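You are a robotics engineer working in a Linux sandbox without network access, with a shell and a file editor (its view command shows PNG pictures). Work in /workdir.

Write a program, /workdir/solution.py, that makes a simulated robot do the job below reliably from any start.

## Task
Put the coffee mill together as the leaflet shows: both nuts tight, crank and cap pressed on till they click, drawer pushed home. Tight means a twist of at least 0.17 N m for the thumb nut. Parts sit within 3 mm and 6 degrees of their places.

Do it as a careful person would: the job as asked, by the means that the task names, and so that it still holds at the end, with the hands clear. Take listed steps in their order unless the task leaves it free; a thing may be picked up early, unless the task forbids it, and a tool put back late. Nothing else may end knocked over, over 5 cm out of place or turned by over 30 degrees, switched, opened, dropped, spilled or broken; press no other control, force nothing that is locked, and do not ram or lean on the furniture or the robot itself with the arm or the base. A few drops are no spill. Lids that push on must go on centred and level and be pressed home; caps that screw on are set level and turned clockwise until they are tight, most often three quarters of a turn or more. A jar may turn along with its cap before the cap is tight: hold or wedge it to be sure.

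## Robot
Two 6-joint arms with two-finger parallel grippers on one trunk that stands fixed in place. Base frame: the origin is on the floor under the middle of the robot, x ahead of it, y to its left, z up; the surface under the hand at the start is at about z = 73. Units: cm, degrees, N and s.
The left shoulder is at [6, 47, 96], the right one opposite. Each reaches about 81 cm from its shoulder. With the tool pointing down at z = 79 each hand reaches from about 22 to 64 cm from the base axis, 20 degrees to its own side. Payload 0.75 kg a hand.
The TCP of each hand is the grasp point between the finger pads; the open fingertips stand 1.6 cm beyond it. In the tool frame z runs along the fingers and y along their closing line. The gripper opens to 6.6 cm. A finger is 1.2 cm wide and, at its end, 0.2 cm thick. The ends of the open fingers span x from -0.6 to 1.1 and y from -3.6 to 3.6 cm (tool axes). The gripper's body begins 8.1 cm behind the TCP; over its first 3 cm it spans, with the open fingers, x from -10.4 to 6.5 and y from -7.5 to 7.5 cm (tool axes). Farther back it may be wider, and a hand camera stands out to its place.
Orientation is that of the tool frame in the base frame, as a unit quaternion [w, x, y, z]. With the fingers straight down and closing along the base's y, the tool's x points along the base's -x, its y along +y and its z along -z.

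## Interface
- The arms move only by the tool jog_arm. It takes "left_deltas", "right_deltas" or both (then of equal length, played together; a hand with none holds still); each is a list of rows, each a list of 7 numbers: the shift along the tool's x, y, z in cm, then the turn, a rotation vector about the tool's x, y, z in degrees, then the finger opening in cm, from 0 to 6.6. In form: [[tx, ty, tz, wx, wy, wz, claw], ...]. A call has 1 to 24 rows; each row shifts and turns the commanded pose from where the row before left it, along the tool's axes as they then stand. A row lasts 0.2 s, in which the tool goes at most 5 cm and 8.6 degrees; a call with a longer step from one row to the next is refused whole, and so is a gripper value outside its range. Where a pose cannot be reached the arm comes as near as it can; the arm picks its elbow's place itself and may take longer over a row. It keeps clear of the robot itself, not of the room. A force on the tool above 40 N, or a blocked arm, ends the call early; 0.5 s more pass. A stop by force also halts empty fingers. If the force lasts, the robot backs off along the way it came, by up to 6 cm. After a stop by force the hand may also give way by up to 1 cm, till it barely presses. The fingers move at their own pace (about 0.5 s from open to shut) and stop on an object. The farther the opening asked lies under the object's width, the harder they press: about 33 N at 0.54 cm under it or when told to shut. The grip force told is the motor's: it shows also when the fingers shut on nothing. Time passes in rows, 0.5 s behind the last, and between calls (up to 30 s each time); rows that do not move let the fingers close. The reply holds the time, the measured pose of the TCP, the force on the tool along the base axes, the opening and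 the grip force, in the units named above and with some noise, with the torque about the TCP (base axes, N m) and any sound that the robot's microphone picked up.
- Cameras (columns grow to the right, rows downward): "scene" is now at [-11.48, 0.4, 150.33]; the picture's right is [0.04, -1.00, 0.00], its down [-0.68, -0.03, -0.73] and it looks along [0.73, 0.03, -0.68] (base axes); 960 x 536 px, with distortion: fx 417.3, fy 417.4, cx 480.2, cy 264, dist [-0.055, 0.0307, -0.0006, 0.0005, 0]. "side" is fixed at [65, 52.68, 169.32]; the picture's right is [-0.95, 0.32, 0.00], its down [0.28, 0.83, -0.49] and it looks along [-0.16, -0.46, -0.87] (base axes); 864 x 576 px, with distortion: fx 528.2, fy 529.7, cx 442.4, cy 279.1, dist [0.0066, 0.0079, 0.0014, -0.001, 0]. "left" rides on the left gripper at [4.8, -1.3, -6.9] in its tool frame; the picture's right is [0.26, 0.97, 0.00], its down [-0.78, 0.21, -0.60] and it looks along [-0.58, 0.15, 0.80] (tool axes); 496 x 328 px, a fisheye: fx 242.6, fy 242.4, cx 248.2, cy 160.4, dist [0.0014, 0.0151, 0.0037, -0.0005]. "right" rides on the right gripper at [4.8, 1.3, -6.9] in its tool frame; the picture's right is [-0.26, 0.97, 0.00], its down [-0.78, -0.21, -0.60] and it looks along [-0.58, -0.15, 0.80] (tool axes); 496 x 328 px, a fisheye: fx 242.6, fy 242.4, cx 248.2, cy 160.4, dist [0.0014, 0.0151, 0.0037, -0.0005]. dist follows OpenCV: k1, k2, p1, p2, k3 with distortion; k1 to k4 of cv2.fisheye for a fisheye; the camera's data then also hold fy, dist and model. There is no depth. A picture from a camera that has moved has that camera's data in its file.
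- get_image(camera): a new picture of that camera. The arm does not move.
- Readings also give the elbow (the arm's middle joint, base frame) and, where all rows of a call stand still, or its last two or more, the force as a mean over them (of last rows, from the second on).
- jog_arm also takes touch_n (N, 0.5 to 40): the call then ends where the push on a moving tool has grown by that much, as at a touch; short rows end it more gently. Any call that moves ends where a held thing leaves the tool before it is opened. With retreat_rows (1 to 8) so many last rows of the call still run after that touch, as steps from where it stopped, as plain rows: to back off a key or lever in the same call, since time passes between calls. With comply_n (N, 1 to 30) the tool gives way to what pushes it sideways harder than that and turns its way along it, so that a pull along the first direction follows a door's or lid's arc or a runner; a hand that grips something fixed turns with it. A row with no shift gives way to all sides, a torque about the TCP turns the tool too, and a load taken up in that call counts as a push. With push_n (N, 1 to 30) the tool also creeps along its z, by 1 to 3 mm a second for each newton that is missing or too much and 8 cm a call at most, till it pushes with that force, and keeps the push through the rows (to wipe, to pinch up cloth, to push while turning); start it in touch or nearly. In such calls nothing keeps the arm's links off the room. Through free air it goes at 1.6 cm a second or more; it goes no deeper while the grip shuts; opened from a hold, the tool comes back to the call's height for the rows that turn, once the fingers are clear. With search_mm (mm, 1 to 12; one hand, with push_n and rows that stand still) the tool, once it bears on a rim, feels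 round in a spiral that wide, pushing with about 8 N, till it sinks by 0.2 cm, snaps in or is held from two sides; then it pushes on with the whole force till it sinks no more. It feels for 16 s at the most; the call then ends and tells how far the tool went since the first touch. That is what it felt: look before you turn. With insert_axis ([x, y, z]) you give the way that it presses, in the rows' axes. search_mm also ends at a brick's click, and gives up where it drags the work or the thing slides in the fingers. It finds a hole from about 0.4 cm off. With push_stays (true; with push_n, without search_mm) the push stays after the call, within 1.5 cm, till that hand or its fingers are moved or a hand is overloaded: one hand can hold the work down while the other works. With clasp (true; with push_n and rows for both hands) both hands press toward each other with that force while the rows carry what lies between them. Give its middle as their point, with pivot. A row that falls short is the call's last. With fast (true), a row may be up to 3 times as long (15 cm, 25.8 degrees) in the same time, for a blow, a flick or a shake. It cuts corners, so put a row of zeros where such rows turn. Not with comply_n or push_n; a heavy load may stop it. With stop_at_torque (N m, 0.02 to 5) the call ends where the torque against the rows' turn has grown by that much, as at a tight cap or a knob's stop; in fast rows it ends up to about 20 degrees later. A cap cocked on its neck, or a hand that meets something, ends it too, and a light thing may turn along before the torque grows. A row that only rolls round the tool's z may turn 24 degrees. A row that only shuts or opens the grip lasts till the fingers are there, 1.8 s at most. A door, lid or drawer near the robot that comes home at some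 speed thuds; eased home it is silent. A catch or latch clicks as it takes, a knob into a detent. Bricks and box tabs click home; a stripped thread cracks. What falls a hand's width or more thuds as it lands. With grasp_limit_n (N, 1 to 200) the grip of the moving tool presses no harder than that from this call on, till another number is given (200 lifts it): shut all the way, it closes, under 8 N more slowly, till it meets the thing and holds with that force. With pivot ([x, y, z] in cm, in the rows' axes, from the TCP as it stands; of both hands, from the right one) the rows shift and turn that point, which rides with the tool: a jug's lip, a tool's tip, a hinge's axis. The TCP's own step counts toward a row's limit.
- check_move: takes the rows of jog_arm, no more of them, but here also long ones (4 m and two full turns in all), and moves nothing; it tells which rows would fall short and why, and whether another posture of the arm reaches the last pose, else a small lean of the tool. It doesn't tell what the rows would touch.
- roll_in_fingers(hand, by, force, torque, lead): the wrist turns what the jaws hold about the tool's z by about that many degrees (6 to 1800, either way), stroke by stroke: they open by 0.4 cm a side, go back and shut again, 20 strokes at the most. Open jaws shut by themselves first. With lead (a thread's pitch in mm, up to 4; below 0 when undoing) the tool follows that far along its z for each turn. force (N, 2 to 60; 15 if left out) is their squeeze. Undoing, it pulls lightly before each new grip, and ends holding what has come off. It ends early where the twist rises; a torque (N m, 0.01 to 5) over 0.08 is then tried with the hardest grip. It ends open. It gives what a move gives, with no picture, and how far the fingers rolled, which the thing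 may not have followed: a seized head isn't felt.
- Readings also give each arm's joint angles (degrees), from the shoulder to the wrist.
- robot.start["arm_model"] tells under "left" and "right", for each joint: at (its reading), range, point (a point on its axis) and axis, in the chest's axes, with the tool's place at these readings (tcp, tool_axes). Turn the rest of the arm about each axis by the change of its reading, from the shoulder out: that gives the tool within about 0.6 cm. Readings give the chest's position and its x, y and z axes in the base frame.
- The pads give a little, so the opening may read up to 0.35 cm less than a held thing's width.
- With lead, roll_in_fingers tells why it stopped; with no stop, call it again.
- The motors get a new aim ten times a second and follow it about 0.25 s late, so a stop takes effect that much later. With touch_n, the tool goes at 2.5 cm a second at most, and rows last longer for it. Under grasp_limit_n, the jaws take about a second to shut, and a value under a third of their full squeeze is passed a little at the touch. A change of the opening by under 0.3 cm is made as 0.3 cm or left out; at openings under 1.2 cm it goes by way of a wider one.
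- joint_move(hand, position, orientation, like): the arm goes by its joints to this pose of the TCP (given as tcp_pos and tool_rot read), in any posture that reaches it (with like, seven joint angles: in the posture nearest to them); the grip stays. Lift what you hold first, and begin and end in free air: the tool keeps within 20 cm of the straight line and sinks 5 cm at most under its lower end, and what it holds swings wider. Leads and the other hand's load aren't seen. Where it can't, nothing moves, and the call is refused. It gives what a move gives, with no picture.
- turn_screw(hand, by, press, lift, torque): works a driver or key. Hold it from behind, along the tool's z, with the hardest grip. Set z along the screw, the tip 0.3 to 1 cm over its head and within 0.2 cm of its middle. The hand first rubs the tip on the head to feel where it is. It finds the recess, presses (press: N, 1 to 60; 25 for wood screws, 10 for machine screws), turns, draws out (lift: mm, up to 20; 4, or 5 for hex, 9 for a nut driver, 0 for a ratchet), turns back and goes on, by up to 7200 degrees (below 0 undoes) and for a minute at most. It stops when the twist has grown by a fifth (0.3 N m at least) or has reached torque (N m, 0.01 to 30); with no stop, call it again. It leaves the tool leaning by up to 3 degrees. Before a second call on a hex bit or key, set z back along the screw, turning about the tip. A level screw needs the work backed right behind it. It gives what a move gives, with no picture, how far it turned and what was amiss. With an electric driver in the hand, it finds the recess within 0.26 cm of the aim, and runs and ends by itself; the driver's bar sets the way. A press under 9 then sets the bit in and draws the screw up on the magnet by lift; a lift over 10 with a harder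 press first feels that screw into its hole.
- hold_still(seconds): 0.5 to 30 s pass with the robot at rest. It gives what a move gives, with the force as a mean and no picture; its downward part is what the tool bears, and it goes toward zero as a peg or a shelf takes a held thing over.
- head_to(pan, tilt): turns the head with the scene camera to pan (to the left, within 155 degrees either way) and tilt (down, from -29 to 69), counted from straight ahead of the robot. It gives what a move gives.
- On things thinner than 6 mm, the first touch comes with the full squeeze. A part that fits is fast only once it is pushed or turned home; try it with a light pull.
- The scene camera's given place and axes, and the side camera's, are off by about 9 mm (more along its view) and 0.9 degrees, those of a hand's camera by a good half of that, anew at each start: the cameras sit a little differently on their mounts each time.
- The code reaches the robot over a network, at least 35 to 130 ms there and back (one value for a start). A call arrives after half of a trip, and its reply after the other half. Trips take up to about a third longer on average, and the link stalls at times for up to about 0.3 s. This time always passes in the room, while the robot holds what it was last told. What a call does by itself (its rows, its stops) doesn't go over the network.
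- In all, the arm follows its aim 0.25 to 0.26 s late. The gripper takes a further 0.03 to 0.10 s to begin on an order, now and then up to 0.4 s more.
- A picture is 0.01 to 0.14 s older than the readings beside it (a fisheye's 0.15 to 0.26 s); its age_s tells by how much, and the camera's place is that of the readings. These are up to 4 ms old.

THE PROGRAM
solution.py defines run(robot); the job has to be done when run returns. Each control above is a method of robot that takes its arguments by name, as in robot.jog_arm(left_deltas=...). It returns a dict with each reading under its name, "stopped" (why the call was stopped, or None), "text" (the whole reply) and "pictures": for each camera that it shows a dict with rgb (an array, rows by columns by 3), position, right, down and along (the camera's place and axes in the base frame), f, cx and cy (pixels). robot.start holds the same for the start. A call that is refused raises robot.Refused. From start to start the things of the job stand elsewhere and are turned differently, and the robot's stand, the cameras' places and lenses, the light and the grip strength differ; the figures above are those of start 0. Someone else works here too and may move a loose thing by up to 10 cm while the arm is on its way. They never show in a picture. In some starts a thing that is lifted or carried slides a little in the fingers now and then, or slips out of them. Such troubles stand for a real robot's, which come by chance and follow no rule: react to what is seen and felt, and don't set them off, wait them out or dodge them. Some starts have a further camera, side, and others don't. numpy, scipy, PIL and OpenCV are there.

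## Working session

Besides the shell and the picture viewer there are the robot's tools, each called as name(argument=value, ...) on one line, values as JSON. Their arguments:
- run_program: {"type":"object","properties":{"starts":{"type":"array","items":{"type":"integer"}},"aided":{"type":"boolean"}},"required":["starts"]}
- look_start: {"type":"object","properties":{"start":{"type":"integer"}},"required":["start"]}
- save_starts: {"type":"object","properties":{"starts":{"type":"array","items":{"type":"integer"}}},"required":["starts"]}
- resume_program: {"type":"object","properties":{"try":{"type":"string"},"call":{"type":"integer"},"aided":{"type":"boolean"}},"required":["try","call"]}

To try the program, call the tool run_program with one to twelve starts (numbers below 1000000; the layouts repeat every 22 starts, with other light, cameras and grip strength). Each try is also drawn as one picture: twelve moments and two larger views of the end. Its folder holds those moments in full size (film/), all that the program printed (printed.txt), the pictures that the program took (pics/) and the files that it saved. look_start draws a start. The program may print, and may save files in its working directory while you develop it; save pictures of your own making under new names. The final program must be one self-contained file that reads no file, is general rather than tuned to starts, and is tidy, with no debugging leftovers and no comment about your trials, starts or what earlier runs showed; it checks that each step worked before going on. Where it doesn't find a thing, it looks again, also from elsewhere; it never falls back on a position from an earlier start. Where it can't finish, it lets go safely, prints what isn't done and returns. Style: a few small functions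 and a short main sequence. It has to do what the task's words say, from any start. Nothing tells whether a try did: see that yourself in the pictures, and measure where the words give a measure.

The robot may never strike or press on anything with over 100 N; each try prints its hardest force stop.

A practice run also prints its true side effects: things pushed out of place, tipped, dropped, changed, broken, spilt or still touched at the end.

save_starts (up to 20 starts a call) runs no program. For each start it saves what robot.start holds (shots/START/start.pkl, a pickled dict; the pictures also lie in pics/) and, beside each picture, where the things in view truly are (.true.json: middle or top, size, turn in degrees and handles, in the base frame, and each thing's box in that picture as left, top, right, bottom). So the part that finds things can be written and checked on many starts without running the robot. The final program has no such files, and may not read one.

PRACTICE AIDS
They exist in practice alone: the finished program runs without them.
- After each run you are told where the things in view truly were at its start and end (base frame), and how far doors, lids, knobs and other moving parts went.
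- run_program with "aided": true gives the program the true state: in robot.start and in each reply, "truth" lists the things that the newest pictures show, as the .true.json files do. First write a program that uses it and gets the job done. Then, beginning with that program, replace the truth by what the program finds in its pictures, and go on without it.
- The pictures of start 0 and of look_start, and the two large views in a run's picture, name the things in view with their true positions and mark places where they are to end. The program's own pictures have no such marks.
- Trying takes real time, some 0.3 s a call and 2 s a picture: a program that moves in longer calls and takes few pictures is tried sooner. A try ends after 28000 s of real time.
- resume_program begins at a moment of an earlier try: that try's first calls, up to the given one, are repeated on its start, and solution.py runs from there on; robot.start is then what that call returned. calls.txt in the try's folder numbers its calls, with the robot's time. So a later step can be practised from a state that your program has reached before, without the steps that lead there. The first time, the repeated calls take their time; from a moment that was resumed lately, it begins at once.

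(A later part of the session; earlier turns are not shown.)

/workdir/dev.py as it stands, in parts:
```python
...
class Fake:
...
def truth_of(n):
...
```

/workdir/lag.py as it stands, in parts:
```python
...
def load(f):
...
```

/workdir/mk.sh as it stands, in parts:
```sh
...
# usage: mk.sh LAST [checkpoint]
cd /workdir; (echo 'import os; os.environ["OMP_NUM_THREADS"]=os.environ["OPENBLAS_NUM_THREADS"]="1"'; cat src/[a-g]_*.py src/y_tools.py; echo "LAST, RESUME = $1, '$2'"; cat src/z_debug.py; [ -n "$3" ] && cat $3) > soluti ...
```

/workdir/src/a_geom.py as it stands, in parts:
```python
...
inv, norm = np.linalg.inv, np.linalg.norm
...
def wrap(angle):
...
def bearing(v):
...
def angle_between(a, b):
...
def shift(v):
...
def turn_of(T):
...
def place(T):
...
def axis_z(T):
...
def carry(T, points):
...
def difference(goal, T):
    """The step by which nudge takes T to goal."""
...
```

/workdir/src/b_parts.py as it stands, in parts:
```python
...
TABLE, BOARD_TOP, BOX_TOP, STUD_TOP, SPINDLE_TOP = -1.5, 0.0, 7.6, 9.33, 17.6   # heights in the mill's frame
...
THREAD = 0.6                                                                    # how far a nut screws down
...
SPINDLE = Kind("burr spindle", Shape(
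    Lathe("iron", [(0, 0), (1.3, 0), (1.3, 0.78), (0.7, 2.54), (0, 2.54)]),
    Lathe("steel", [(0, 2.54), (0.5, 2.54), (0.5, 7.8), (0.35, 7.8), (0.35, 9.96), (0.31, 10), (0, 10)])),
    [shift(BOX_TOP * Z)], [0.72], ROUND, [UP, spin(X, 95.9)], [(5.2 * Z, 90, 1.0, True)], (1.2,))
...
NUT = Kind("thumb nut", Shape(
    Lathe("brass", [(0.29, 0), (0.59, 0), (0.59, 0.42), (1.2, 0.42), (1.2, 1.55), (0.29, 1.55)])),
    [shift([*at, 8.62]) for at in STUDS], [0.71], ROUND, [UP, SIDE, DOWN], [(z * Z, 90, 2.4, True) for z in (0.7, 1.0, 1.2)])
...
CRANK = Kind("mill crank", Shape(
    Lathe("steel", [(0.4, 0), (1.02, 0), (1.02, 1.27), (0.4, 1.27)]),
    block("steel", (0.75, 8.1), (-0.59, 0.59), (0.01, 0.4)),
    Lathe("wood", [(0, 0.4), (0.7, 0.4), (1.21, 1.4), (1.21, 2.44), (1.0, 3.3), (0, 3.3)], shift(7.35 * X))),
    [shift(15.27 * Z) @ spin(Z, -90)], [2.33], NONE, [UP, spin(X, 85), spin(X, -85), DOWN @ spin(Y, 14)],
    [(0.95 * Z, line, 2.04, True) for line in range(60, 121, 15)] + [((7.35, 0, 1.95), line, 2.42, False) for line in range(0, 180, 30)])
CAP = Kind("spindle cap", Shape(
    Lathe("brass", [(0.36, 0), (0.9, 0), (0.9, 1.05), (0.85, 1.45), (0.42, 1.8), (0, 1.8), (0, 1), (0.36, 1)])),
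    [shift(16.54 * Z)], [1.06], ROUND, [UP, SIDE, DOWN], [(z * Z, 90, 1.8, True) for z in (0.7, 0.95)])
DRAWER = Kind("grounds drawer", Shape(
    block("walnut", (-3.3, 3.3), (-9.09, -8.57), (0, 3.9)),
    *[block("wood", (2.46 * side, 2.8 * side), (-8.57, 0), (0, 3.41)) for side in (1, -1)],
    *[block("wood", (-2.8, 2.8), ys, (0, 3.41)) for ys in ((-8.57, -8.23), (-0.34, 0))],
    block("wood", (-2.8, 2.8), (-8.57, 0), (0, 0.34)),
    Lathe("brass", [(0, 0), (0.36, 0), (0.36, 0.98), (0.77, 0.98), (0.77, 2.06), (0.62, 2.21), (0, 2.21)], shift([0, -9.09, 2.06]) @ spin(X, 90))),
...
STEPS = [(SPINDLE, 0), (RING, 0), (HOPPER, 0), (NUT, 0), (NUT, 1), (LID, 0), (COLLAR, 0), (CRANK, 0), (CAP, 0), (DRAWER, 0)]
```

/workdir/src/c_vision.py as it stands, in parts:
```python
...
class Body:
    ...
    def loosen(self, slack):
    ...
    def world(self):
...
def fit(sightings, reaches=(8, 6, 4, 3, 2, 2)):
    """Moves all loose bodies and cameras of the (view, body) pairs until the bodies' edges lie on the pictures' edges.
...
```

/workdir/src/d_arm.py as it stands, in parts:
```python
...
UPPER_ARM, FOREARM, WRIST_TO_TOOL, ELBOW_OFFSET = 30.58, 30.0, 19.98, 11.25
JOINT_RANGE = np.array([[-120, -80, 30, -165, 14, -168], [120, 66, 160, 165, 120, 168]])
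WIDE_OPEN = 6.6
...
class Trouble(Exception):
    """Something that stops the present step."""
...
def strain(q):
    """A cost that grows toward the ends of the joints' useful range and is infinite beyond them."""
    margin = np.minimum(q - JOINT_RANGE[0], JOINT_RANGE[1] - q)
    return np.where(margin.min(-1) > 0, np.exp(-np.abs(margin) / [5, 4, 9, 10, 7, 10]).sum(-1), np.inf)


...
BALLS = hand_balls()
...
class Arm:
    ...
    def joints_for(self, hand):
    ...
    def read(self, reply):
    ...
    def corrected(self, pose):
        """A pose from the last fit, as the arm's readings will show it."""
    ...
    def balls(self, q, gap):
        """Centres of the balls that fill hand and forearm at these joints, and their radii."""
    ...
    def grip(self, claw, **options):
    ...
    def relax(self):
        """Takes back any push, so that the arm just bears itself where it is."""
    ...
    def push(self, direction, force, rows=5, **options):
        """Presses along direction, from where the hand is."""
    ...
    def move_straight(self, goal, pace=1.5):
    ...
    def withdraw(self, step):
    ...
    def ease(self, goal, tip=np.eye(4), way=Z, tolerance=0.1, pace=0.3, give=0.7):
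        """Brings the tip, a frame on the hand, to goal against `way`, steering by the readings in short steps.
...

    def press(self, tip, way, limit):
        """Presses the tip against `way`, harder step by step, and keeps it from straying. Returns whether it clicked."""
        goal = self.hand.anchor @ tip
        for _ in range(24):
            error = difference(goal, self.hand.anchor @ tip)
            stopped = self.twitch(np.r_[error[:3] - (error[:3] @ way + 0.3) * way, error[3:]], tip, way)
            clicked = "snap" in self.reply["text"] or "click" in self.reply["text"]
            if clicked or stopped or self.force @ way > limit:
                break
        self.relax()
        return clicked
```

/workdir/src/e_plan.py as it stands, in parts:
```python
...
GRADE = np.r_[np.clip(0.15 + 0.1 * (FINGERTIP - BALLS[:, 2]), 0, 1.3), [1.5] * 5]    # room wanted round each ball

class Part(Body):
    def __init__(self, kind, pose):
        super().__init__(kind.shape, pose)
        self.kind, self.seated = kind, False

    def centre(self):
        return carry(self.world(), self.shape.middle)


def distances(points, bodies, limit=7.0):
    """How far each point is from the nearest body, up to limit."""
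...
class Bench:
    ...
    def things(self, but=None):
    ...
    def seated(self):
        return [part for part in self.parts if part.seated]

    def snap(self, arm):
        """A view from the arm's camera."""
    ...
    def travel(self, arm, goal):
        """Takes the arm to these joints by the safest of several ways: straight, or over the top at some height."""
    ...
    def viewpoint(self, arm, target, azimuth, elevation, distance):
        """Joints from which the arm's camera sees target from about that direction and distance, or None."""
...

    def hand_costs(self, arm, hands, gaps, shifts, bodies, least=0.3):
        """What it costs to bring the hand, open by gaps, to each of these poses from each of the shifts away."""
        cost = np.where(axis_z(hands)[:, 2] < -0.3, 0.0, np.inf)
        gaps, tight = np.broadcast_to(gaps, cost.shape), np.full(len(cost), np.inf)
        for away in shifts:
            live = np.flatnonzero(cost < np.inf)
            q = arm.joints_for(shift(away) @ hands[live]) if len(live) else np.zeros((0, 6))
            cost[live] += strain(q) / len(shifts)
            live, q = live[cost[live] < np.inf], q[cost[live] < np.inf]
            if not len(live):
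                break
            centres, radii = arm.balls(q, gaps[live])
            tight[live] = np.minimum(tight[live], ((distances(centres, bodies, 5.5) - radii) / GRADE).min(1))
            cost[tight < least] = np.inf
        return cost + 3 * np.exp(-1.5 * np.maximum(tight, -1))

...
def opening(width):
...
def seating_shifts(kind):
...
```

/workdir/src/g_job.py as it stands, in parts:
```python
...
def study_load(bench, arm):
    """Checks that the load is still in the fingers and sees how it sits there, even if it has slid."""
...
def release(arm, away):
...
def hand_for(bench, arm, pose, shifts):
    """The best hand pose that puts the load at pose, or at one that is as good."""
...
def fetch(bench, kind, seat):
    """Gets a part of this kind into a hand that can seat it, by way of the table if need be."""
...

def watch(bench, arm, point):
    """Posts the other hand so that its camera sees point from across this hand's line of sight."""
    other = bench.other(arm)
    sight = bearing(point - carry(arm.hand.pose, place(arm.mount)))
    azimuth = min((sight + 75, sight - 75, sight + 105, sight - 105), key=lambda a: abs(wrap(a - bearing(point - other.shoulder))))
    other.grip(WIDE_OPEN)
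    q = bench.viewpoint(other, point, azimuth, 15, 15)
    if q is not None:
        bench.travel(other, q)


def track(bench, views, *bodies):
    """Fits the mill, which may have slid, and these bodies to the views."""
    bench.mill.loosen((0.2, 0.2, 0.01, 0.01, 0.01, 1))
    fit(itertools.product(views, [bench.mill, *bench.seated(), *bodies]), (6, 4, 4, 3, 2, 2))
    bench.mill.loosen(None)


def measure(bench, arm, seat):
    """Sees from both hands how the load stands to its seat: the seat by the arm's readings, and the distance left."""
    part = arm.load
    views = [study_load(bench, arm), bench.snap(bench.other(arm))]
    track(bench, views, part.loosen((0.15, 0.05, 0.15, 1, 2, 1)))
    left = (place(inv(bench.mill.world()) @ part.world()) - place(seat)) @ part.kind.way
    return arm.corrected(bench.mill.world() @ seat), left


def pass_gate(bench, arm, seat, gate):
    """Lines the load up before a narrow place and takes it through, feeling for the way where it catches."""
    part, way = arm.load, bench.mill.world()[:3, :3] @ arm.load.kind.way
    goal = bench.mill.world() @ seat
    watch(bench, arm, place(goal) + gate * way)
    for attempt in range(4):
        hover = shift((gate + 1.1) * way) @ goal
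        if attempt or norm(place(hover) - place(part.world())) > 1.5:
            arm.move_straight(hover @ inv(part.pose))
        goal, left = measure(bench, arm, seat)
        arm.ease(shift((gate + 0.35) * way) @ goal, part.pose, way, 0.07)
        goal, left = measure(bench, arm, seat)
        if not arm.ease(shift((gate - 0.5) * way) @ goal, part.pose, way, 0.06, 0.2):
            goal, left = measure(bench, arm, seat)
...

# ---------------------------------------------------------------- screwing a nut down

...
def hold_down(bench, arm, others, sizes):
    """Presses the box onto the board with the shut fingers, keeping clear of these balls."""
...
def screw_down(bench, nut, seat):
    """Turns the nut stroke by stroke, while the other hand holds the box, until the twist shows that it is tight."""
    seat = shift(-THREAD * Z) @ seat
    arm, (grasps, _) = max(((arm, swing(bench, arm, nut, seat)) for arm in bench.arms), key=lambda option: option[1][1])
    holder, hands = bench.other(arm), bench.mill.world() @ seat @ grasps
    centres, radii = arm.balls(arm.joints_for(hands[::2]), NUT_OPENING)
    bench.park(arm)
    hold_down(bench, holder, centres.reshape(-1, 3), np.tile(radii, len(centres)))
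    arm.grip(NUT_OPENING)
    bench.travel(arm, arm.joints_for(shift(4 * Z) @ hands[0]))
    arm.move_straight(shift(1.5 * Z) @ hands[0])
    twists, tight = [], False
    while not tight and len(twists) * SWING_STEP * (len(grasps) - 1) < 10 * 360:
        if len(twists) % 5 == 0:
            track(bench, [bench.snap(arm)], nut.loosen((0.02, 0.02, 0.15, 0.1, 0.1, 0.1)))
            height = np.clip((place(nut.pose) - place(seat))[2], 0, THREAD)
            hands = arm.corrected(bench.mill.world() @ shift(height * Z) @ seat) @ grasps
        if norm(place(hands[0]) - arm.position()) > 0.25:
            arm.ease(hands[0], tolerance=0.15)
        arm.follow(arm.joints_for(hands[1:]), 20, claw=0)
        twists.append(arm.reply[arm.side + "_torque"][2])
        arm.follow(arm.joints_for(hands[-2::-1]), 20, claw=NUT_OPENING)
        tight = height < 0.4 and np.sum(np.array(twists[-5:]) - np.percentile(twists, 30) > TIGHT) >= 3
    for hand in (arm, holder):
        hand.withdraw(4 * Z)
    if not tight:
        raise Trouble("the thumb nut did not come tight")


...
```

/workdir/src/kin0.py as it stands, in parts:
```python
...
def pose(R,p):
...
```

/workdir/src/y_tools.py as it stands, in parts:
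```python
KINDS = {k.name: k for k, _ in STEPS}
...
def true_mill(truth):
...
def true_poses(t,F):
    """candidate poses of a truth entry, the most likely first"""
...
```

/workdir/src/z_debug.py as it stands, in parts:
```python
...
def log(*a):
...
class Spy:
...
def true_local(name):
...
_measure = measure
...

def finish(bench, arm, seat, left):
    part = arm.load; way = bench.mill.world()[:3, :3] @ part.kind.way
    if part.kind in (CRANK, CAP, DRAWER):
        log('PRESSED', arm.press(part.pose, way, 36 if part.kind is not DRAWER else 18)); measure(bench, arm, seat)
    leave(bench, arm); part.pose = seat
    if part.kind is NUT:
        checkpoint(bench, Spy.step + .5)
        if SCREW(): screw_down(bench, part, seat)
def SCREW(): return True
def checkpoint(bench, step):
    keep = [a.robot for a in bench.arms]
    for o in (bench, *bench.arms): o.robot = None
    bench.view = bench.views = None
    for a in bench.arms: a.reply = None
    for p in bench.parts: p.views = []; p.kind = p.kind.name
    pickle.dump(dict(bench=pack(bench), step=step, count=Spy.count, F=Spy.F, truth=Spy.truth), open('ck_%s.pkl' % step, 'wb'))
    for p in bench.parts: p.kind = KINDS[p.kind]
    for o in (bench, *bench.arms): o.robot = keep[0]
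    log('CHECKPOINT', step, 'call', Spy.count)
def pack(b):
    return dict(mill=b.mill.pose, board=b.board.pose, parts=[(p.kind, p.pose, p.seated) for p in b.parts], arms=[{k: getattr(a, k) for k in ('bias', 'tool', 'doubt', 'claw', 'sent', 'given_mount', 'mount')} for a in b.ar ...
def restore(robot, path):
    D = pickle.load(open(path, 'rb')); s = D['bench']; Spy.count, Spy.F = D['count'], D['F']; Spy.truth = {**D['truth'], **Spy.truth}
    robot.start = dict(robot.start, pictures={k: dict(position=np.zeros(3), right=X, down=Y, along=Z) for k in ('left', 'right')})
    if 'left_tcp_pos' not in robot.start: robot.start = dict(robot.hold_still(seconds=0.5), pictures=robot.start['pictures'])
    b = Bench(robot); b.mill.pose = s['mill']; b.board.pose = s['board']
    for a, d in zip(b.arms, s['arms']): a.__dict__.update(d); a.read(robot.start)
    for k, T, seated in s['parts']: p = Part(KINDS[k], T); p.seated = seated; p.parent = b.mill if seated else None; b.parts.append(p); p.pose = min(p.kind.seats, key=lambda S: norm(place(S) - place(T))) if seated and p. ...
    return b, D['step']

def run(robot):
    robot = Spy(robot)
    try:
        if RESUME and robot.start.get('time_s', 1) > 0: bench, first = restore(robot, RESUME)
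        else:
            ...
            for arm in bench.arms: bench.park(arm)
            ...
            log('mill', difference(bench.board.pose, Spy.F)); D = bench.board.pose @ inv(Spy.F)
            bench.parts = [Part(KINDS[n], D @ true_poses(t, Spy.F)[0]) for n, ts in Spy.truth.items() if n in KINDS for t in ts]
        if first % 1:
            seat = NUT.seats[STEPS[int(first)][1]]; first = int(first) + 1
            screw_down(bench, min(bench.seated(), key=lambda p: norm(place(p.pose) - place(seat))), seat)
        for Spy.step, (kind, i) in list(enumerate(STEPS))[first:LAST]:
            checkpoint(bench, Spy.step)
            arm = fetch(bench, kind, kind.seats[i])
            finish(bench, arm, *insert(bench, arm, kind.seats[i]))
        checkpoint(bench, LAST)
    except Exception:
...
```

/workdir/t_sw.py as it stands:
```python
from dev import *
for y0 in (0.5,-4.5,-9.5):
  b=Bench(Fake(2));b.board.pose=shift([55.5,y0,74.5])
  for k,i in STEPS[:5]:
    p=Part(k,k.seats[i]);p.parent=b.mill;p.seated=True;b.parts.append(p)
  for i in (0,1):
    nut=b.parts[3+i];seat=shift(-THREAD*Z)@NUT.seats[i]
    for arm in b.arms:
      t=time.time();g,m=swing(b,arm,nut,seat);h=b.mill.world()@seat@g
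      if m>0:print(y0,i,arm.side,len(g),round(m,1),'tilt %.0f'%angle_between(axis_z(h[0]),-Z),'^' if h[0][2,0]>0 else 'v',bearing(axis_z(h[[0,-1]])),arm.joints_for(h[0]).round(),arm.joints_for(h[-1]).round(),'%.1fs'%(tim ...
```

```bash
cd /workdir; cat > t_f.py <<'E'
from dev import *
for n,name in ((13,'spindle cap'),(15,'thumb nut'),(19,'thumb nut')):
    B=Bench(Fake(n));tr=truth_of(n);F=B.board.pose=true_mill(tr)
    B.parts=[Part(KINDS[t['name']],true_poses(t,F)[0]) for t in tr if t['name'] in KINDS]
    print(n,place(F))
    for kind,i in STEPS:
        if kind.name==name:break
        p=[p for p in B.parts if p.kind is kind and not p.seated][0];p.pose=F@kind.seats[i];p.seated=True
    print('  others',[(p.kind.name[-6:],p.centre().round(1).tolist()) for p in B.parts if not p.seated and p.centre()[0]>60])
    for p in [p for p in B.parts if p.kind.name==name]:
        print('  ',name,p.centre(),'axis',axis_z(p.pose))
        k=p.kind;hands=(p.pose@k.turns[:,None]@k.grasps).reshape(-1,4,4);gaps=np.tile(opening(k.widths),len(k.turns))
        for a in B.arms:
            q=a.joints_for(hands);ok=(strain(q)<np.inf)&(axis_z(hands)[:,2]<0)
            if not ok.any():print('    ',a.side,'unreachable');continue
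            c,r=a.balls(q[ok],gaps[ok]);t=((distances(c,B.things(but=p)+B.furniture+[p],5.5)-r)/GRADE);i=np.argsort(-t.min(1))[:3]
            print('    ',a.side,ok.sum(),[('tight %.2f'%t[j].min(),'ball',t[j].argmin(),'tilt %.0f az %.0f'%(angle_between(axis_z(hands[ok][j]),-Z),bearing(axis_z(hands[ok][j]))),q[ok][j].round().tolist()) for j in i])
E
python3 t_f.py; python3 -c "
from dev import *
print(len(BALLS));print(BALLS[[0,12,13,18,54,60,70,74,78]])"
```

```text
13 [55.5 -4.5 74.5]
  others [('le cap', [64.8, -6.9, 75.4])]
   spindle cap [64.8 -6.9 75.4] axis [0. 0. 1.]
     left unreachable
     right 53 [('tight -2.07', 'ball', np.int64(0), 'tilt 48 az 34', [34.0, 65.0, 53.0, -1.0, 14.0, 1.0]), ('tight -2.10', 'ball', np.int64(2), 'tilt 66 az 22', [39.0, 66.0, 63.0, -132.0, 21.0, 141.0]), ('tight -2.11', 'ball', np.int64(11), 'tilt 60 az 22', [39.0, 64.0, 64.0, -114.0, 16.0, -56.0])]
15 [55.5 -4.5 74.5]
  others [('er lid', [68.5, -28.5, 74.9]), ('collar', [63.1, -35.1, 75.1]), ('mb nut', [70.8, -19.3, 73.8]), (' crank', [61.1, 23.7, 75.6])]
   thumb nut [ 70.8 -19.3  73.8] axis [ 0.  0. -1.]
     left unreachable
     right 42 [('tight 0.93', 'ball', np.int64(40), 'tilt 42 az 23', [23.0, 66.0, 51.0, -0.0, 22.0, 0.0]), ('tight 0.21', 'ball', np.int64(79), 'tilt 48 az 11', [26.0, 65.0, 56.0, -43.0, 17.0, 52.0]), ('tight -0.12', 'ball', np.int64(40), 'tilt 48 az 35', [20.0, 65.0, 56.0, 42.0, 17.0, -51.0])]
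   thumb nut [44.3 -1.7 75.3] axis [0. 0. 1.]
     left 1275 [('tight 1.20', 'ball', np.int64(85), 'tilt 24 az 5', [-59.0, 63.0, 45.0, 24.0, 63.0, -73.0]), ('tight 1.20', 'ball', np.int64(85), 'tilt 30 az 5', [-61.0, 62.0, 51.0, 32.0, 58.0, 99.0]), ('tight 1.20', 'ball', np.int64(85), 'tilt 18 az -19', [-56.0, 58.0, 55.0, 13.0, 54.0, 137.0])]
     right 1797 [('tight 1.20', 'ball', np.int64(85), 'tilt 36 az 29', [55.0, 47.0, 84.0, -44.0, 21.0, 63.0]), ('tight 1.20', 'ball', np.int64(85), 'tilt 54 az 17', [61.0, 49.0, 90.0, -96.0, 34.0, 127.0]), ('tight 1.20', 'ball', np.int64(85), 'tilt 60 az 17', [62.0, 51.0, 91.0, -106.0, 40.0, 137.0])]
19 [55.5  0.5 74.5]
  others [('er lid', [61.1, -34.3, 75.4]), ('mb nut', [69.2, -17.7, 74.2]), ('le cap', [63.1, -8.6, 75.4])]
   thumb nut [45.9 -3.2 75.3] axis [0. 0. 1.]
     left 923 [('tight 1.20', 'ball', np.int64(85), 'tilt 18 az -19', [-55.0, 64.0, 42.0, 12.0, 60.0, 139.0]), ('tight 1.20', 'ball', np.int64(85), 'tilt 24 az -19', [-56.0, 60.0, 52.0, 19.0, 50.0, 133.0]), ('tight 1.20', 'ball', np.int64(85), 'tilt 30 az -19', [-58.0, 58.0, 59.0, 28.0, 42.0, 124.0])]
     right 1818 [('tight 1.20', 'ball', np.int64(85), 'tilt 36 az 5', [57.0, 50.0, 76.0, -47.0, 39.0, 85.0]), ('tight 1.20', 'ball', np.int64(85), 'tilt 24 az 29', [51.0, 48.0, 76.0, -16.0, 34.0, -147.0]), ('tight 1.20', 'ball', np.int64(85), 'tilt 30 az 29', [52.0, 46.0, 83.0, -27.0, 26.0, -136.0])]
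   thumb nut [ 69.2 -17.7  74.2] axis [-1.    0.02  0.  ]
     left unreachable
     right 196 [('tight 0.03', 'ball', np.int64(41), 'tilt 42 az 6', [30.0, 65.0, 52.0, -35.0, 28.0, 59.0]), ('tight 0.03', 'ball', np.int64(41), 'tilt 42 az 6', [29.0, 66.0, 50.0, -34.0, 29.0, 58.0]), ('tight -0.25', 'ball', np.int64(41), 'tilt 48 az 4', [30.0, 65.0, 54.0, -53.0, 24.0, 76.0])]
85
[[ -1.9    1.6   -5.2    1.15   0.5 ]
 [ -0.44   0.11   1.5    0.1    0.5 ]
 [ -0.44  -0.11   1.5    0.1   -0.5 ]
 [ -0.5    0.2    1.15   0.16   0.5 ]
 [ -1.4    1.52  -3.7    1.     0.5 ]
 [ -1.9   -6.    -9.7    1.9    0.  ]
 [ -6.3   -1.1  -10.1    1.9    0.  ]
 [ -9.2   -1.1  -10.1    1.9    0.  ]
 [  4.9   -1.5   -7.5    1.3    0.  ]]
```

```bash
cd /workdir; python3 -c "
import pickle;d=pickle.load(open('shots/13/start.pkl','rb'));m=d['arm_model']['right']
for j in (m['joints'] if 'joints' in m else m.values()): print(j)
"|cut -c1-200; python3 mont.py v/a.png 2 0.8 shots/13/pics/000_scene.png shots/15/pics/000_scene.png shots/19/pics/000_scene.png shots/10/pics/000_scene.png
```

```text
[49.42, 1.33, 0.0, 77.17, -0.03, 102.23, 49.21]
[[-175.0, 175.0], [-104.0, 70.0], [0.0, 0.0], [2.0, 178.0], [-175.0, 175.0], [-105.0, 126.0], [-175.0, 175.0]]
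[[6.0, -47.0, -4.8], [6.0, -47.0, 0.0], [6.0, -47.0, 0.0], [10.33, -41.95, 29.85], [23.08, -27.06, 33.84], [29.45, -19.62, 35.83], [29.37, -19.72, 25.36]]
[[0.0, 0.0, 1.0], [-0.7595, 0.6505, 0.0], [0.0, 0.0, 0.0], [-0.7595, 0.6505, 0.0], [0.6374, 0.7443, 0.1993], [-0.7595, 0.6505, -0.0004], [-0.008, -0.01, -0.9999]]
[False, False, False, False, False, False, False]
[29.3, -19.82, 15.86]
[[-1.0, -0.0027, 0.0072], [-0.0028, 0.9999, -0.01], [-0.0072, -0.01, -0.9999]]
```

View /workdir/v/a.png

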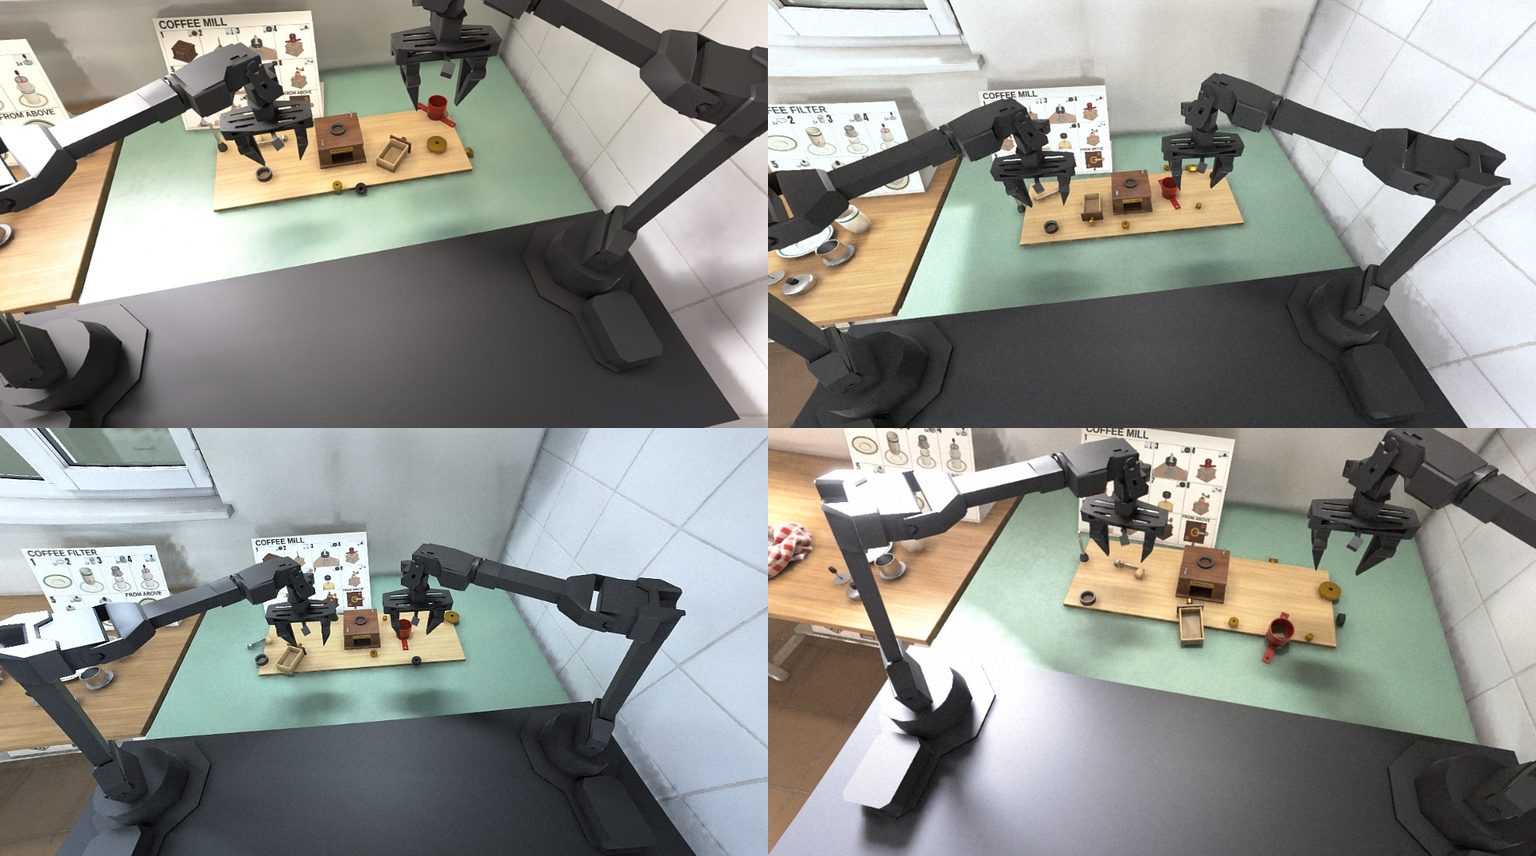

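```bash
cd /workdir; python3 - <<'E'
p='src/d_arm.py';s=open(p).read()
s=s.replace("[[-120, -80, 30, -165, 14, -168], [120, 66, 160, 165, 120, 168]]","[[-120, -80, 30, -165, 12, -168], [120, 68.5, 160, 165, 120, 168]]")
s=s.replace("[5, 4, 9, 10, 7, 10]","[5, 5, 9, 10, 8, 10]")
open(p,'w').write(s)
p='src/e_plan.py';s=open(p).read()
s=s.replace("bodies, least=0.3):","bodies, least=0.0):")
s=s.replace("        return cost + 3 * np.exp(-1.5 * np.maximum(tight, -1))","        return cost + 3 * np.exp(-1.5 * np.maximum(tight, -1)) + 15 * np.maximum(0.3 - tight, 0)")
open(p,'w').write(s)
E
python3 t_plan.py 13 15 19; python3 t_sw.py
```

```text
13 6s spin:L60^(0.7,0.8) ring:L48v(0.7,0.9) hopp:R60v(0.7,0.7) nut:R13v(0.7,0.7) nut:R48v(0.7,0.7) lid:R42^(0.7,0.7) coll:R7v(0.8,0.9) cran:L29v(1.0,1.0)R37^(0.8,0.8)L48v(1.0,1.1) cap:FAIL draw:R18^(0.9,0.7)
15 8s spin:L54^(0.6,0.8) ring:L54v(0.7,0.9) hopp:R42v(0.7,0.7) nut:R48v(4.7,1.0)L19v(0.9,0.9) nut:R54v(0.7,0.7) lid:R43v(0.9,0.7) coll:R48v(0.9,0.9) cran:L5v(0.8,0.7)L31^(0.7,0.8)R30^(0.9,1.2) cap:R42v(0.9,0.9) draw:L6^(1.5,0.7)R24^(0.7,0.7)
19 7s spin:L66v(0.9,0.7) ring:L48v(0.7,0.8) hopp:R42v(0.7,0.8) nut:L60v(0.8,0.7) nut:R36v(2.8,1.0) lid:R54v(0.7,0.8) coll:R48v(0.9,0.9) cran:L12^(1.2,0.9)R31^(0.7,0.7)L42v(0.9,0.9) cap:R48v(1.3,0.9) draw:L18^(1.3,0.8)
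0.5 0 left 17 15.0 tilt 38 v [  24. -104.] [-55.  58.  44.  39.  73. -89.] [-32.  54.  52. -40.  66.  86.] 0.1s
0.5 0 right 5 3.5 tilt 50 ^ [36.  4.] [  53.   49.   69.  -46.   18. -124.] [  60.   63.   42.  -51.   55. -100.] 0.1s
0.5 1 right 5 3.4 tilt 52 ^ [84. 52.] [27. 64. 42. 54. 55. 98.] [ 34.  50.  70.  55.  17. 116.] 0.1s
-4.5 0 left 14 11.9 tilt 42 v [  8. -96.] [-57.  60.  43.  42.  64. -80.] [-36.  57.  49. -43.  59.  78.] 0.1s
-4.5 0 right 7 5.2 tilt 44 ^ [ 36. -12.] [  49.   43.   78.  -30.   18. -141.] [ 59.  62.  40. -45.  68. -95.] 0.1s
-4.5 1 right 7 4.7 tilt 60 ^ [92. 44.] [20. 65. 44. 65. 66. 81.] [ 32.  44.  86. 133.  15.  40.] 0.1s
-9.5 0 left 11 8.7 tilt 46 v [ -8. -88.] [-59.  62.  41.  44.  54. -70.] [-40.  60.  44. -44.  51.  69.] 0.1s
-9.5 0 right 9 6.5 tilt 60 ^ [ 36. -28.] [  46.   38.  100. -153.   19.  -21.] [ 60.  65.  43. -62.  80. -75.] 0.1s
-9.5 1 right 7 5.5 tilt 60 ^ [92. 44.] [15. 60. 53. 66. 68. 75.] [ 26.  41.  94. 130.  20.  39.] 0.1s
```

```bash
cd /workdir; python3 - <<'E'
p='src/e_plan.py';s=open(p).read()
s=s.replace('''class Part(Body):
    def __init__(self, kind, pose):
        super().__init__(kind.shape, pose)
        self.kind, self.seated = kind, False
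''','''class Part(Body):
    """A part of the mill; once it is built in, it has a `seat` and rides on the box."""

    def __init__(self, kind, pose):
        super().__init__(kind.shape, pose)
        self.kind, self.seat, self.views = kind, None, []
''')
s=s.replace("return [part for part in self.parts if part.seated]","return [part for part in self.parts if part.seat is not None]")
open(p,'w').write(s)

p='src/g_job.py';s=open(p).read()
a=s.index("def watch(");b=s.index("# ---------------------------------------------------------------- screwing a nut down")
s=s[:a]+'''def watch(bench, arm, point):
    """Posts the other hand so that its camera sees point past the front of this hand's fingers, or a drawer from above."""
    other, ahead = bench.other(arm), np.cross(arm.hand.pose[:3, 1], Z)
    ahead = bearing(ahead * np.sign(ahead @ axis_z(arm.hand.pose)))
    azimuth = min((ahead + 110, ahead - 110), key=lambda a: abs(wrap(a - bearing(point - other.shoulder))))
    other.grip(WIDE_OPEN)
    q = bench.viewpoint(other, point, *((0, 65) if arm.load.kind is DRAWER else (azimuth, 15)), 14)
    if q is not None:
        bench.travel(other, q)


def track(bench, views, *bodies):
    """Fits the box, which may have slid, the parts on it, which have some play, and these bodies to the views."""
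    bench.mill.loosen((0.2, 0.2, 0.01, 0.01, 0.01, 1))
    for part in bench.seated():
        part.loosen((0.04, 0.04, 0.02, 1, 1, 1) if part.kind is SPINDLE else (0.06, 0.06, 0.02, 0.3, 0.3, 1)).anchor = part.seat
    fit(itertools.product(views, [bench.mill, *bench.seated(), *bodies]), (6, 4, 4, 3, 2, 2))
    for body in (bench.mill, *bench.seated()):
        body.loosen(None)


def measure(bench, arm, seat, gate=0.0):
    """Sees from both hands how the load stands to its seat.

    Returns the seat by the arm's readings, lined up with the spindle as it leans at the gate, and the distance left.
    """
    part = arm.load
    views = [study_load(bench, arm), bench.snap(bench.other(arm))]
    track(bench, views, part.loosen((0.15, 0.05, 0.15, 1, 2, 1)))
    left = (place(inv(bench.mill.world()) @ part.world()) - place(seat)) @ part.kind.way
    if gate and place(seat)[2] + gate > 12:
        seat = shift(carry(bench.seated()[0].pose, (place(seat)[2] + gate - BOX_TOP) * Z) * [1, 1, 0]) @ seat
    return arm.corrected(bench.mill.world() @ seat), left


def pass_gate(bench, arm, seat, gate):
    """Lines the load up before a narrow place and takes it through, feeling for the way where it catches.

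    A load that goes in level is brought in from a little above.
    """
    part, way = arm.load, bench.mill.world()[:3, :3] @ arm.load.kind.way
    level = part.kind is DRAWER
    hover, near, through = [shift((gate + ahead) * way + level * rise * Z) for ahead, rise in ((1.2, 0.7), (0.35, 0.3), (-0.5, -0.1))]
    goal = bench.mill.world() @ seat
    watch(bench, arm, place(goal) + gate * way)
    for attempt in range(5):
        if attempt or norm(place(hover @ goal) - place(part.world())) > 1.5:
            arm.move_straight(hover @ goal @ inv(part.pose))
        arm.ease(near @ measure(bench, arm, seat, gate)[0], part.pose, way, 0.07)
        aside = shift(level * (0, 0.12, -0.12, 0.22, -0.22)[attempt] * np.cross(way, Z))
        free = arm.ease(aside @ through @ measure(bench, arm, seat, gate)[0], part.pose, way, 0.06, 0.2)
        goal, left = measure(bench, arm, seat, gate)
        if left > gate - 0.3 and not (free or level):
            arm.push(-way, 6, 3, search_mm=4)
            arm.relax()
            goal, left = measure(bench, arm, seat, gate)
        if left < gate - 0.25:
            return
    raise Trouble(f"the {part.kind.name} would not go on")


def insert(bench, arm, seat):
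    """Takes the load through its gates and on to its seat. Returns that seat, turned as the part is."""
    part, kind = arm.load, arm.load.kind
    way = bench.mill.world()[:3, :3] @ kind.way
    hand = hand_for(bench, arm, bench.mill.world() @ seat, seating_shifts(kind))
    seat = inv(bench.mill.world()) @ hand @ part.pose
    bench.travel(arm, arm.joints_for(shift((kind.gates[0] + 3) * way + (kind is DRAWER) * Z) @ hand))
    for gate in kind.gates:
        pass_gate(bench, arm, seat, gate)
    goal, left = measure(bench, arm, seat)
    for _ in range(8):
        arm.ease(shift(max(left - 3, -0.3) * way) @ goal, part.pose, way, 0.15, give=0.6)
        goal, left = measure(bench, arm, seat)
        if left < 0.6:
            return seat
    raise Trouble(f"the {kind.name} stuck on its way to its place")


def press_home(bench, arm, seat):
    """Presses the crank or the cap on until it clicks."""
    part = arm.load
    for _ in range(3):
        if arm.press(part.pose, Z, 36):
            return
        arm.ease(measure(bench, arm, seat)[0], part.pose, give=0.3)
    raise Trouble(f"the {part.kind.name} did not click")


def push_home(bench, arm):
    """Pushes the drawer against its stop while the other hand holds the box."""
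    holder = bench.other(arm)
    hold_down(bench, holder, *arm.balls(arm.q, WIDE_OPEN))
    arm.press(arm.load.pose, bench.mill.world()[:3, :3] @ DRAWER.way, 12, 5)
    holder.withdraw(4 * Z)


def leave(bench, arm, seat):
    """Lets go of the load and makes sure that it then sits in its place."""
    part = arm.load
    release(arm, 4 * Z)
    part.pose, part.parent = seat, bench.mill
    track(bench, [bench.snap(hand) for hand in bench.arms], part.loosen((0.2, 2)))
    miss = difference(part.pose, seat)
    log('  left', part.kind.name, miss, 'sup %.2f' % part.support, part.points, true_local(part.kind.name))
    if part.support < 0.25 or norm(miss[:3]) > 0.45 or norm(miss[3:5]) > 6:
        raise Trouble(f"the {part.kind.name} does not sit in its place")
    return part.loosen(None)


'''+s[b:]
s=s.replace('''    seat = shift(-THREAD * Z) @ seat
    arm, (grasps, _)''','''    arm, (grasps, _)''')
s+='''

def build_in(bench, kind, seat):
    """Fetches a part of this kind, puts it in its place and makes it fast."""
    arm = fetch(bench, kind, seat)
    seat = insert(bench, arm, seat)
    if kind in (CRANK, CAP):
        press_home(bench, arm, seat)
    if kind is DRAWER:
        push_home(bench, arm)
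    part = leave(bench, arm, seat)
    if kind is NUT:
        seat = shift(place(seat) - THREAD * Z)
        part.pose = shift(THREAD * Z) @ seat
        screw_down(bench, part, seat)
    part.seat = seat
'''
open(p,'w').write(s)

p='src/d_arm.py';s=open(p).read()
s=s.replace('''    def press(self, tip, way, limit):
        """Presses the tip against `way`, harder step by step, and keeps it from straying. Returns whether it clicked."""
        goal = self.hand.anchor @ tip
        for _ in range(24):''','''    def press(self, tip, way, limit, steps=24):
        """Presses the tip against `way`, harder step by step, and keeps it from straying. Returns whether it clicked."""
        goal = self.hand.anchor @ tip
        for _ in range(steps):''')
open(p,'w').write(s)

p='src/z_debug.py';s=open(p).read()
s=s.replace('''def measure(bench, arm, seat):
    r = _measure(bench, arm, seat); p = arm.load; M = inv(bench.mill.world())
    log('  measure', p.kind.name, 'off', difference(M @ p.world(), seat), 'sup %.2f box %.2f' % (p.support, bench.mill.support), 'moved', difference(p.pose, p.anchor)[[0, 2, 4]],
        'hand', difference(arm.hand.pose, arm.hand.anchor)[:3], 'mill',''','''def measure(bench, arm, seat, gate=0):
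    r = _measure(bench, arm, seat, gate); p = arm.load; M = inv(bench.mill.world())
    log('  measure', p.kind.name, 'off', difference(arm.hand.anchor @ p.pose, r[0]), 'sup %.2f box %.2f' % (p.support, bench.mill.support), 'lean', *[turn_of(s.pose @ inv(s.seat))[:2] for s in bench.seated()[:1]], 'mill',''')
s=s.replace("if p.kind is kind and not p.seated]","if p.kind is kind and p.seat is None]")
a=s.index("def finish(");b=s.index("def checkpoint(")
s=s[:a]+'''_screw = screw_down
def screw_down(bench, nut, seat):
    if SCREW(): _screw(bench, nut, seat)
def SCREW(): return True
'''+s[b:]
s=s.replace("parts=[(p.kind, p.pose, p.seated) for p in b.parts]","parts=[(p.kind, p.pose if p.seat is None else p.seat, p.seat is not None) for p in b.parts]")
a=s.index("    for k, T, seated in s['parts']");b=s.index("    return b, D['step']")
s=s[:a]+'''    for k, T, seated in sorted(s['parts'], key=lambda r: r[0] != 'burr spindle'):
        p = Part(KINDS[k], T); b.parts.append(p)
        if seated: p.parent = b.mill; p.pose = p.seat = min(p.kind.seats, key=lambda S: norm(place(S) - place(T))) if p.kind is not NUT else T
'''+s[b:]
a=s.index("        if first % 1:");b=s.index("        for Spy.step")
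s=s[:a]+s[b:]
s=s.replace('''            arm = fetch(bench, kind, kind.seats[i])
            finish(bench, arm, *insert(bench, arm, kind.seats[i]))
''','''            build_in(bench, kind, kind.seats[i])
''')
s=s.replace("for n, ts in Spy.truth.items() if n in KINDS for t in ts]","for n, ts in sorted(Spy.truth.items(), key=lambda r: r[0] != 'burr spindle') if n in KINDS for t in ts]")
open(p,'w').write(s)
E
sed -i 's/not p.seated/p.seat is None/; s/p.seated=True/p.seat=p.pose/g' t_plan.py t_f.py t_sw.py; ./mk.sh 10 /workdir/runs/028_start2/ck_9.pkl
```

```text
1476 solution.py
```

resume_program(try="028_start2", call=225, aided=true)

```text
start 2: the program ran to its end; ended at 385 s after 24 calls; force stops 0; side effects: mill hopper is still touched; picture: runs/029_start2/film.png
truly, at the start (base frame, cm): burr spindle middle [66.4, 23.8, 79.5], turned 142.0 degrees; burr ring middle [52.8, 24.7, 75.3], turned 73.0 degrees; bean hopper middle [54.5, -14.5, 77.2], turned 0.0 degrees; hopper lid middle [67.0, -23.7, 75.4], turned 80.0 degrees; setting collar middle [42.4, -12.7, 75.1], turned -35.0 degrees; grounds drawer middle [39.8, 4.0, 76.1], turned -26.0 degrees; thumb nut middle [53.2, -27.4, 75.3], turned -16.0 degrees; thumb nut middle [62.3, -29.7, 75.3], turned -167.0 degrees; mill crank middle [55.3, 38.6, 74.6], turned -14.0 degrees; spindle cap middle [49.6, -9.0, 75.4], turned -130.0 degrees; mill box middle [55.5, 0.5, 79.1], turned -90.0 degrees; coffee mill board middle [54.5, 0.5, 73.7], turned -90.0 degrees
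truly, at the end (base frame, cm): burr spindle middle [53.9, -3.5, 86.5], turned 136.0 degrees; burr ring middle [55.2, -0.5, 84.2], turned -35.0 degrees; bean hopper middle [31.4, -40.0, 100.9], turned -101.0 degrees; hopper lid middle [67.0, -23.7, 75.4], turned 80.0 degrees; setting collar middle [42.4, -12.7, 75.1], turned -35.0 degrees; grounds drawer middle [39.8, 4.0, 76.1], turned -26.0 degrees; thumb nut middle [53.2, -27.4, 75.3], turned -16.0 degrees; thumb nut middle [62.3, -29.7, 75.3], turned -167.0 degrees; mill crank middle [55.3, 38.6, 74.6], turned -14.0 degrees; spindle cap middle [49.6, -9.0, 75.4], turned -130.0 degrees; coffee mill board middle [54.5, 0.5, 73.7], turned -90.0 degrees; mill box middle [55.6, 0.4, 79.1], turned -90.0 degrees
ion.py", line 1027, in pick
    raise Trouble(f"the {part.kind.name} is not where it was")
<run_path>.Trouble: the grounds drawer is not where it was
```

```bash
cd /workdir; ls; cat mk.sh; wc -l src/*; ls runs | tail -8
```

```text
__pycache__
armerr.pkl
base0.py
common.py
dev.py
dump.py
lag.py
lag2.py
lag3.py
lag4.py
lag5.py
lag6.py
lagD.pkl
lagR.pkl
lg.sh
m0.py
m1.py
m10.py
m2.py
m3.py
m4.py
m5.py
m6.py
m7.py
m8.py
m9.py
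mk.sh
mont.py
old
pf.py
pics
plot.py
r3.py
runs
shots
show_parts.py
solution.py
src
start0
t_col.py
t_edge.py
t_f.py
t_id.py
t_mill.py
t_plan.py
t_sw.py
t_x1.py
tri.py
v
vis.py
x1.py
x2.py
x3.py
x4.py
x5.py
x6.py
#!/bin/bash
# usage: mk.sh LAST [checkpoint]
cd /workdir; (echo 'import os; os.environ["OMP_NUM_THREADS"]=os.environ["OPENBLAS_NUM_THREADS"]="1"'; cat src/[a-g]_*.py src/y_tools.py; echo "LAST, RESUME = $1, '$2'"; cat src/z_debug.py; [ -n "$3" ] && cat $3) > solution.py; python3 -m py_compile solution.py && wc -l solution.py
  202 src/a_geom.py
   81 src/b_parts.py
  183 src/c_vision.py
  226 src/d_arm.py
  200 src/e_plan.py
   64 src/exp0.py
  112 src/f_calib.py
  300 src/g_job.py
   36 src/kin0.py
   27 src/y_tools.py
  143 src/z_debug.py
 1574 total
023_start6
023_start9
024_start2
025_start2
026_start2
027_start2
028_start2
029_start2
```

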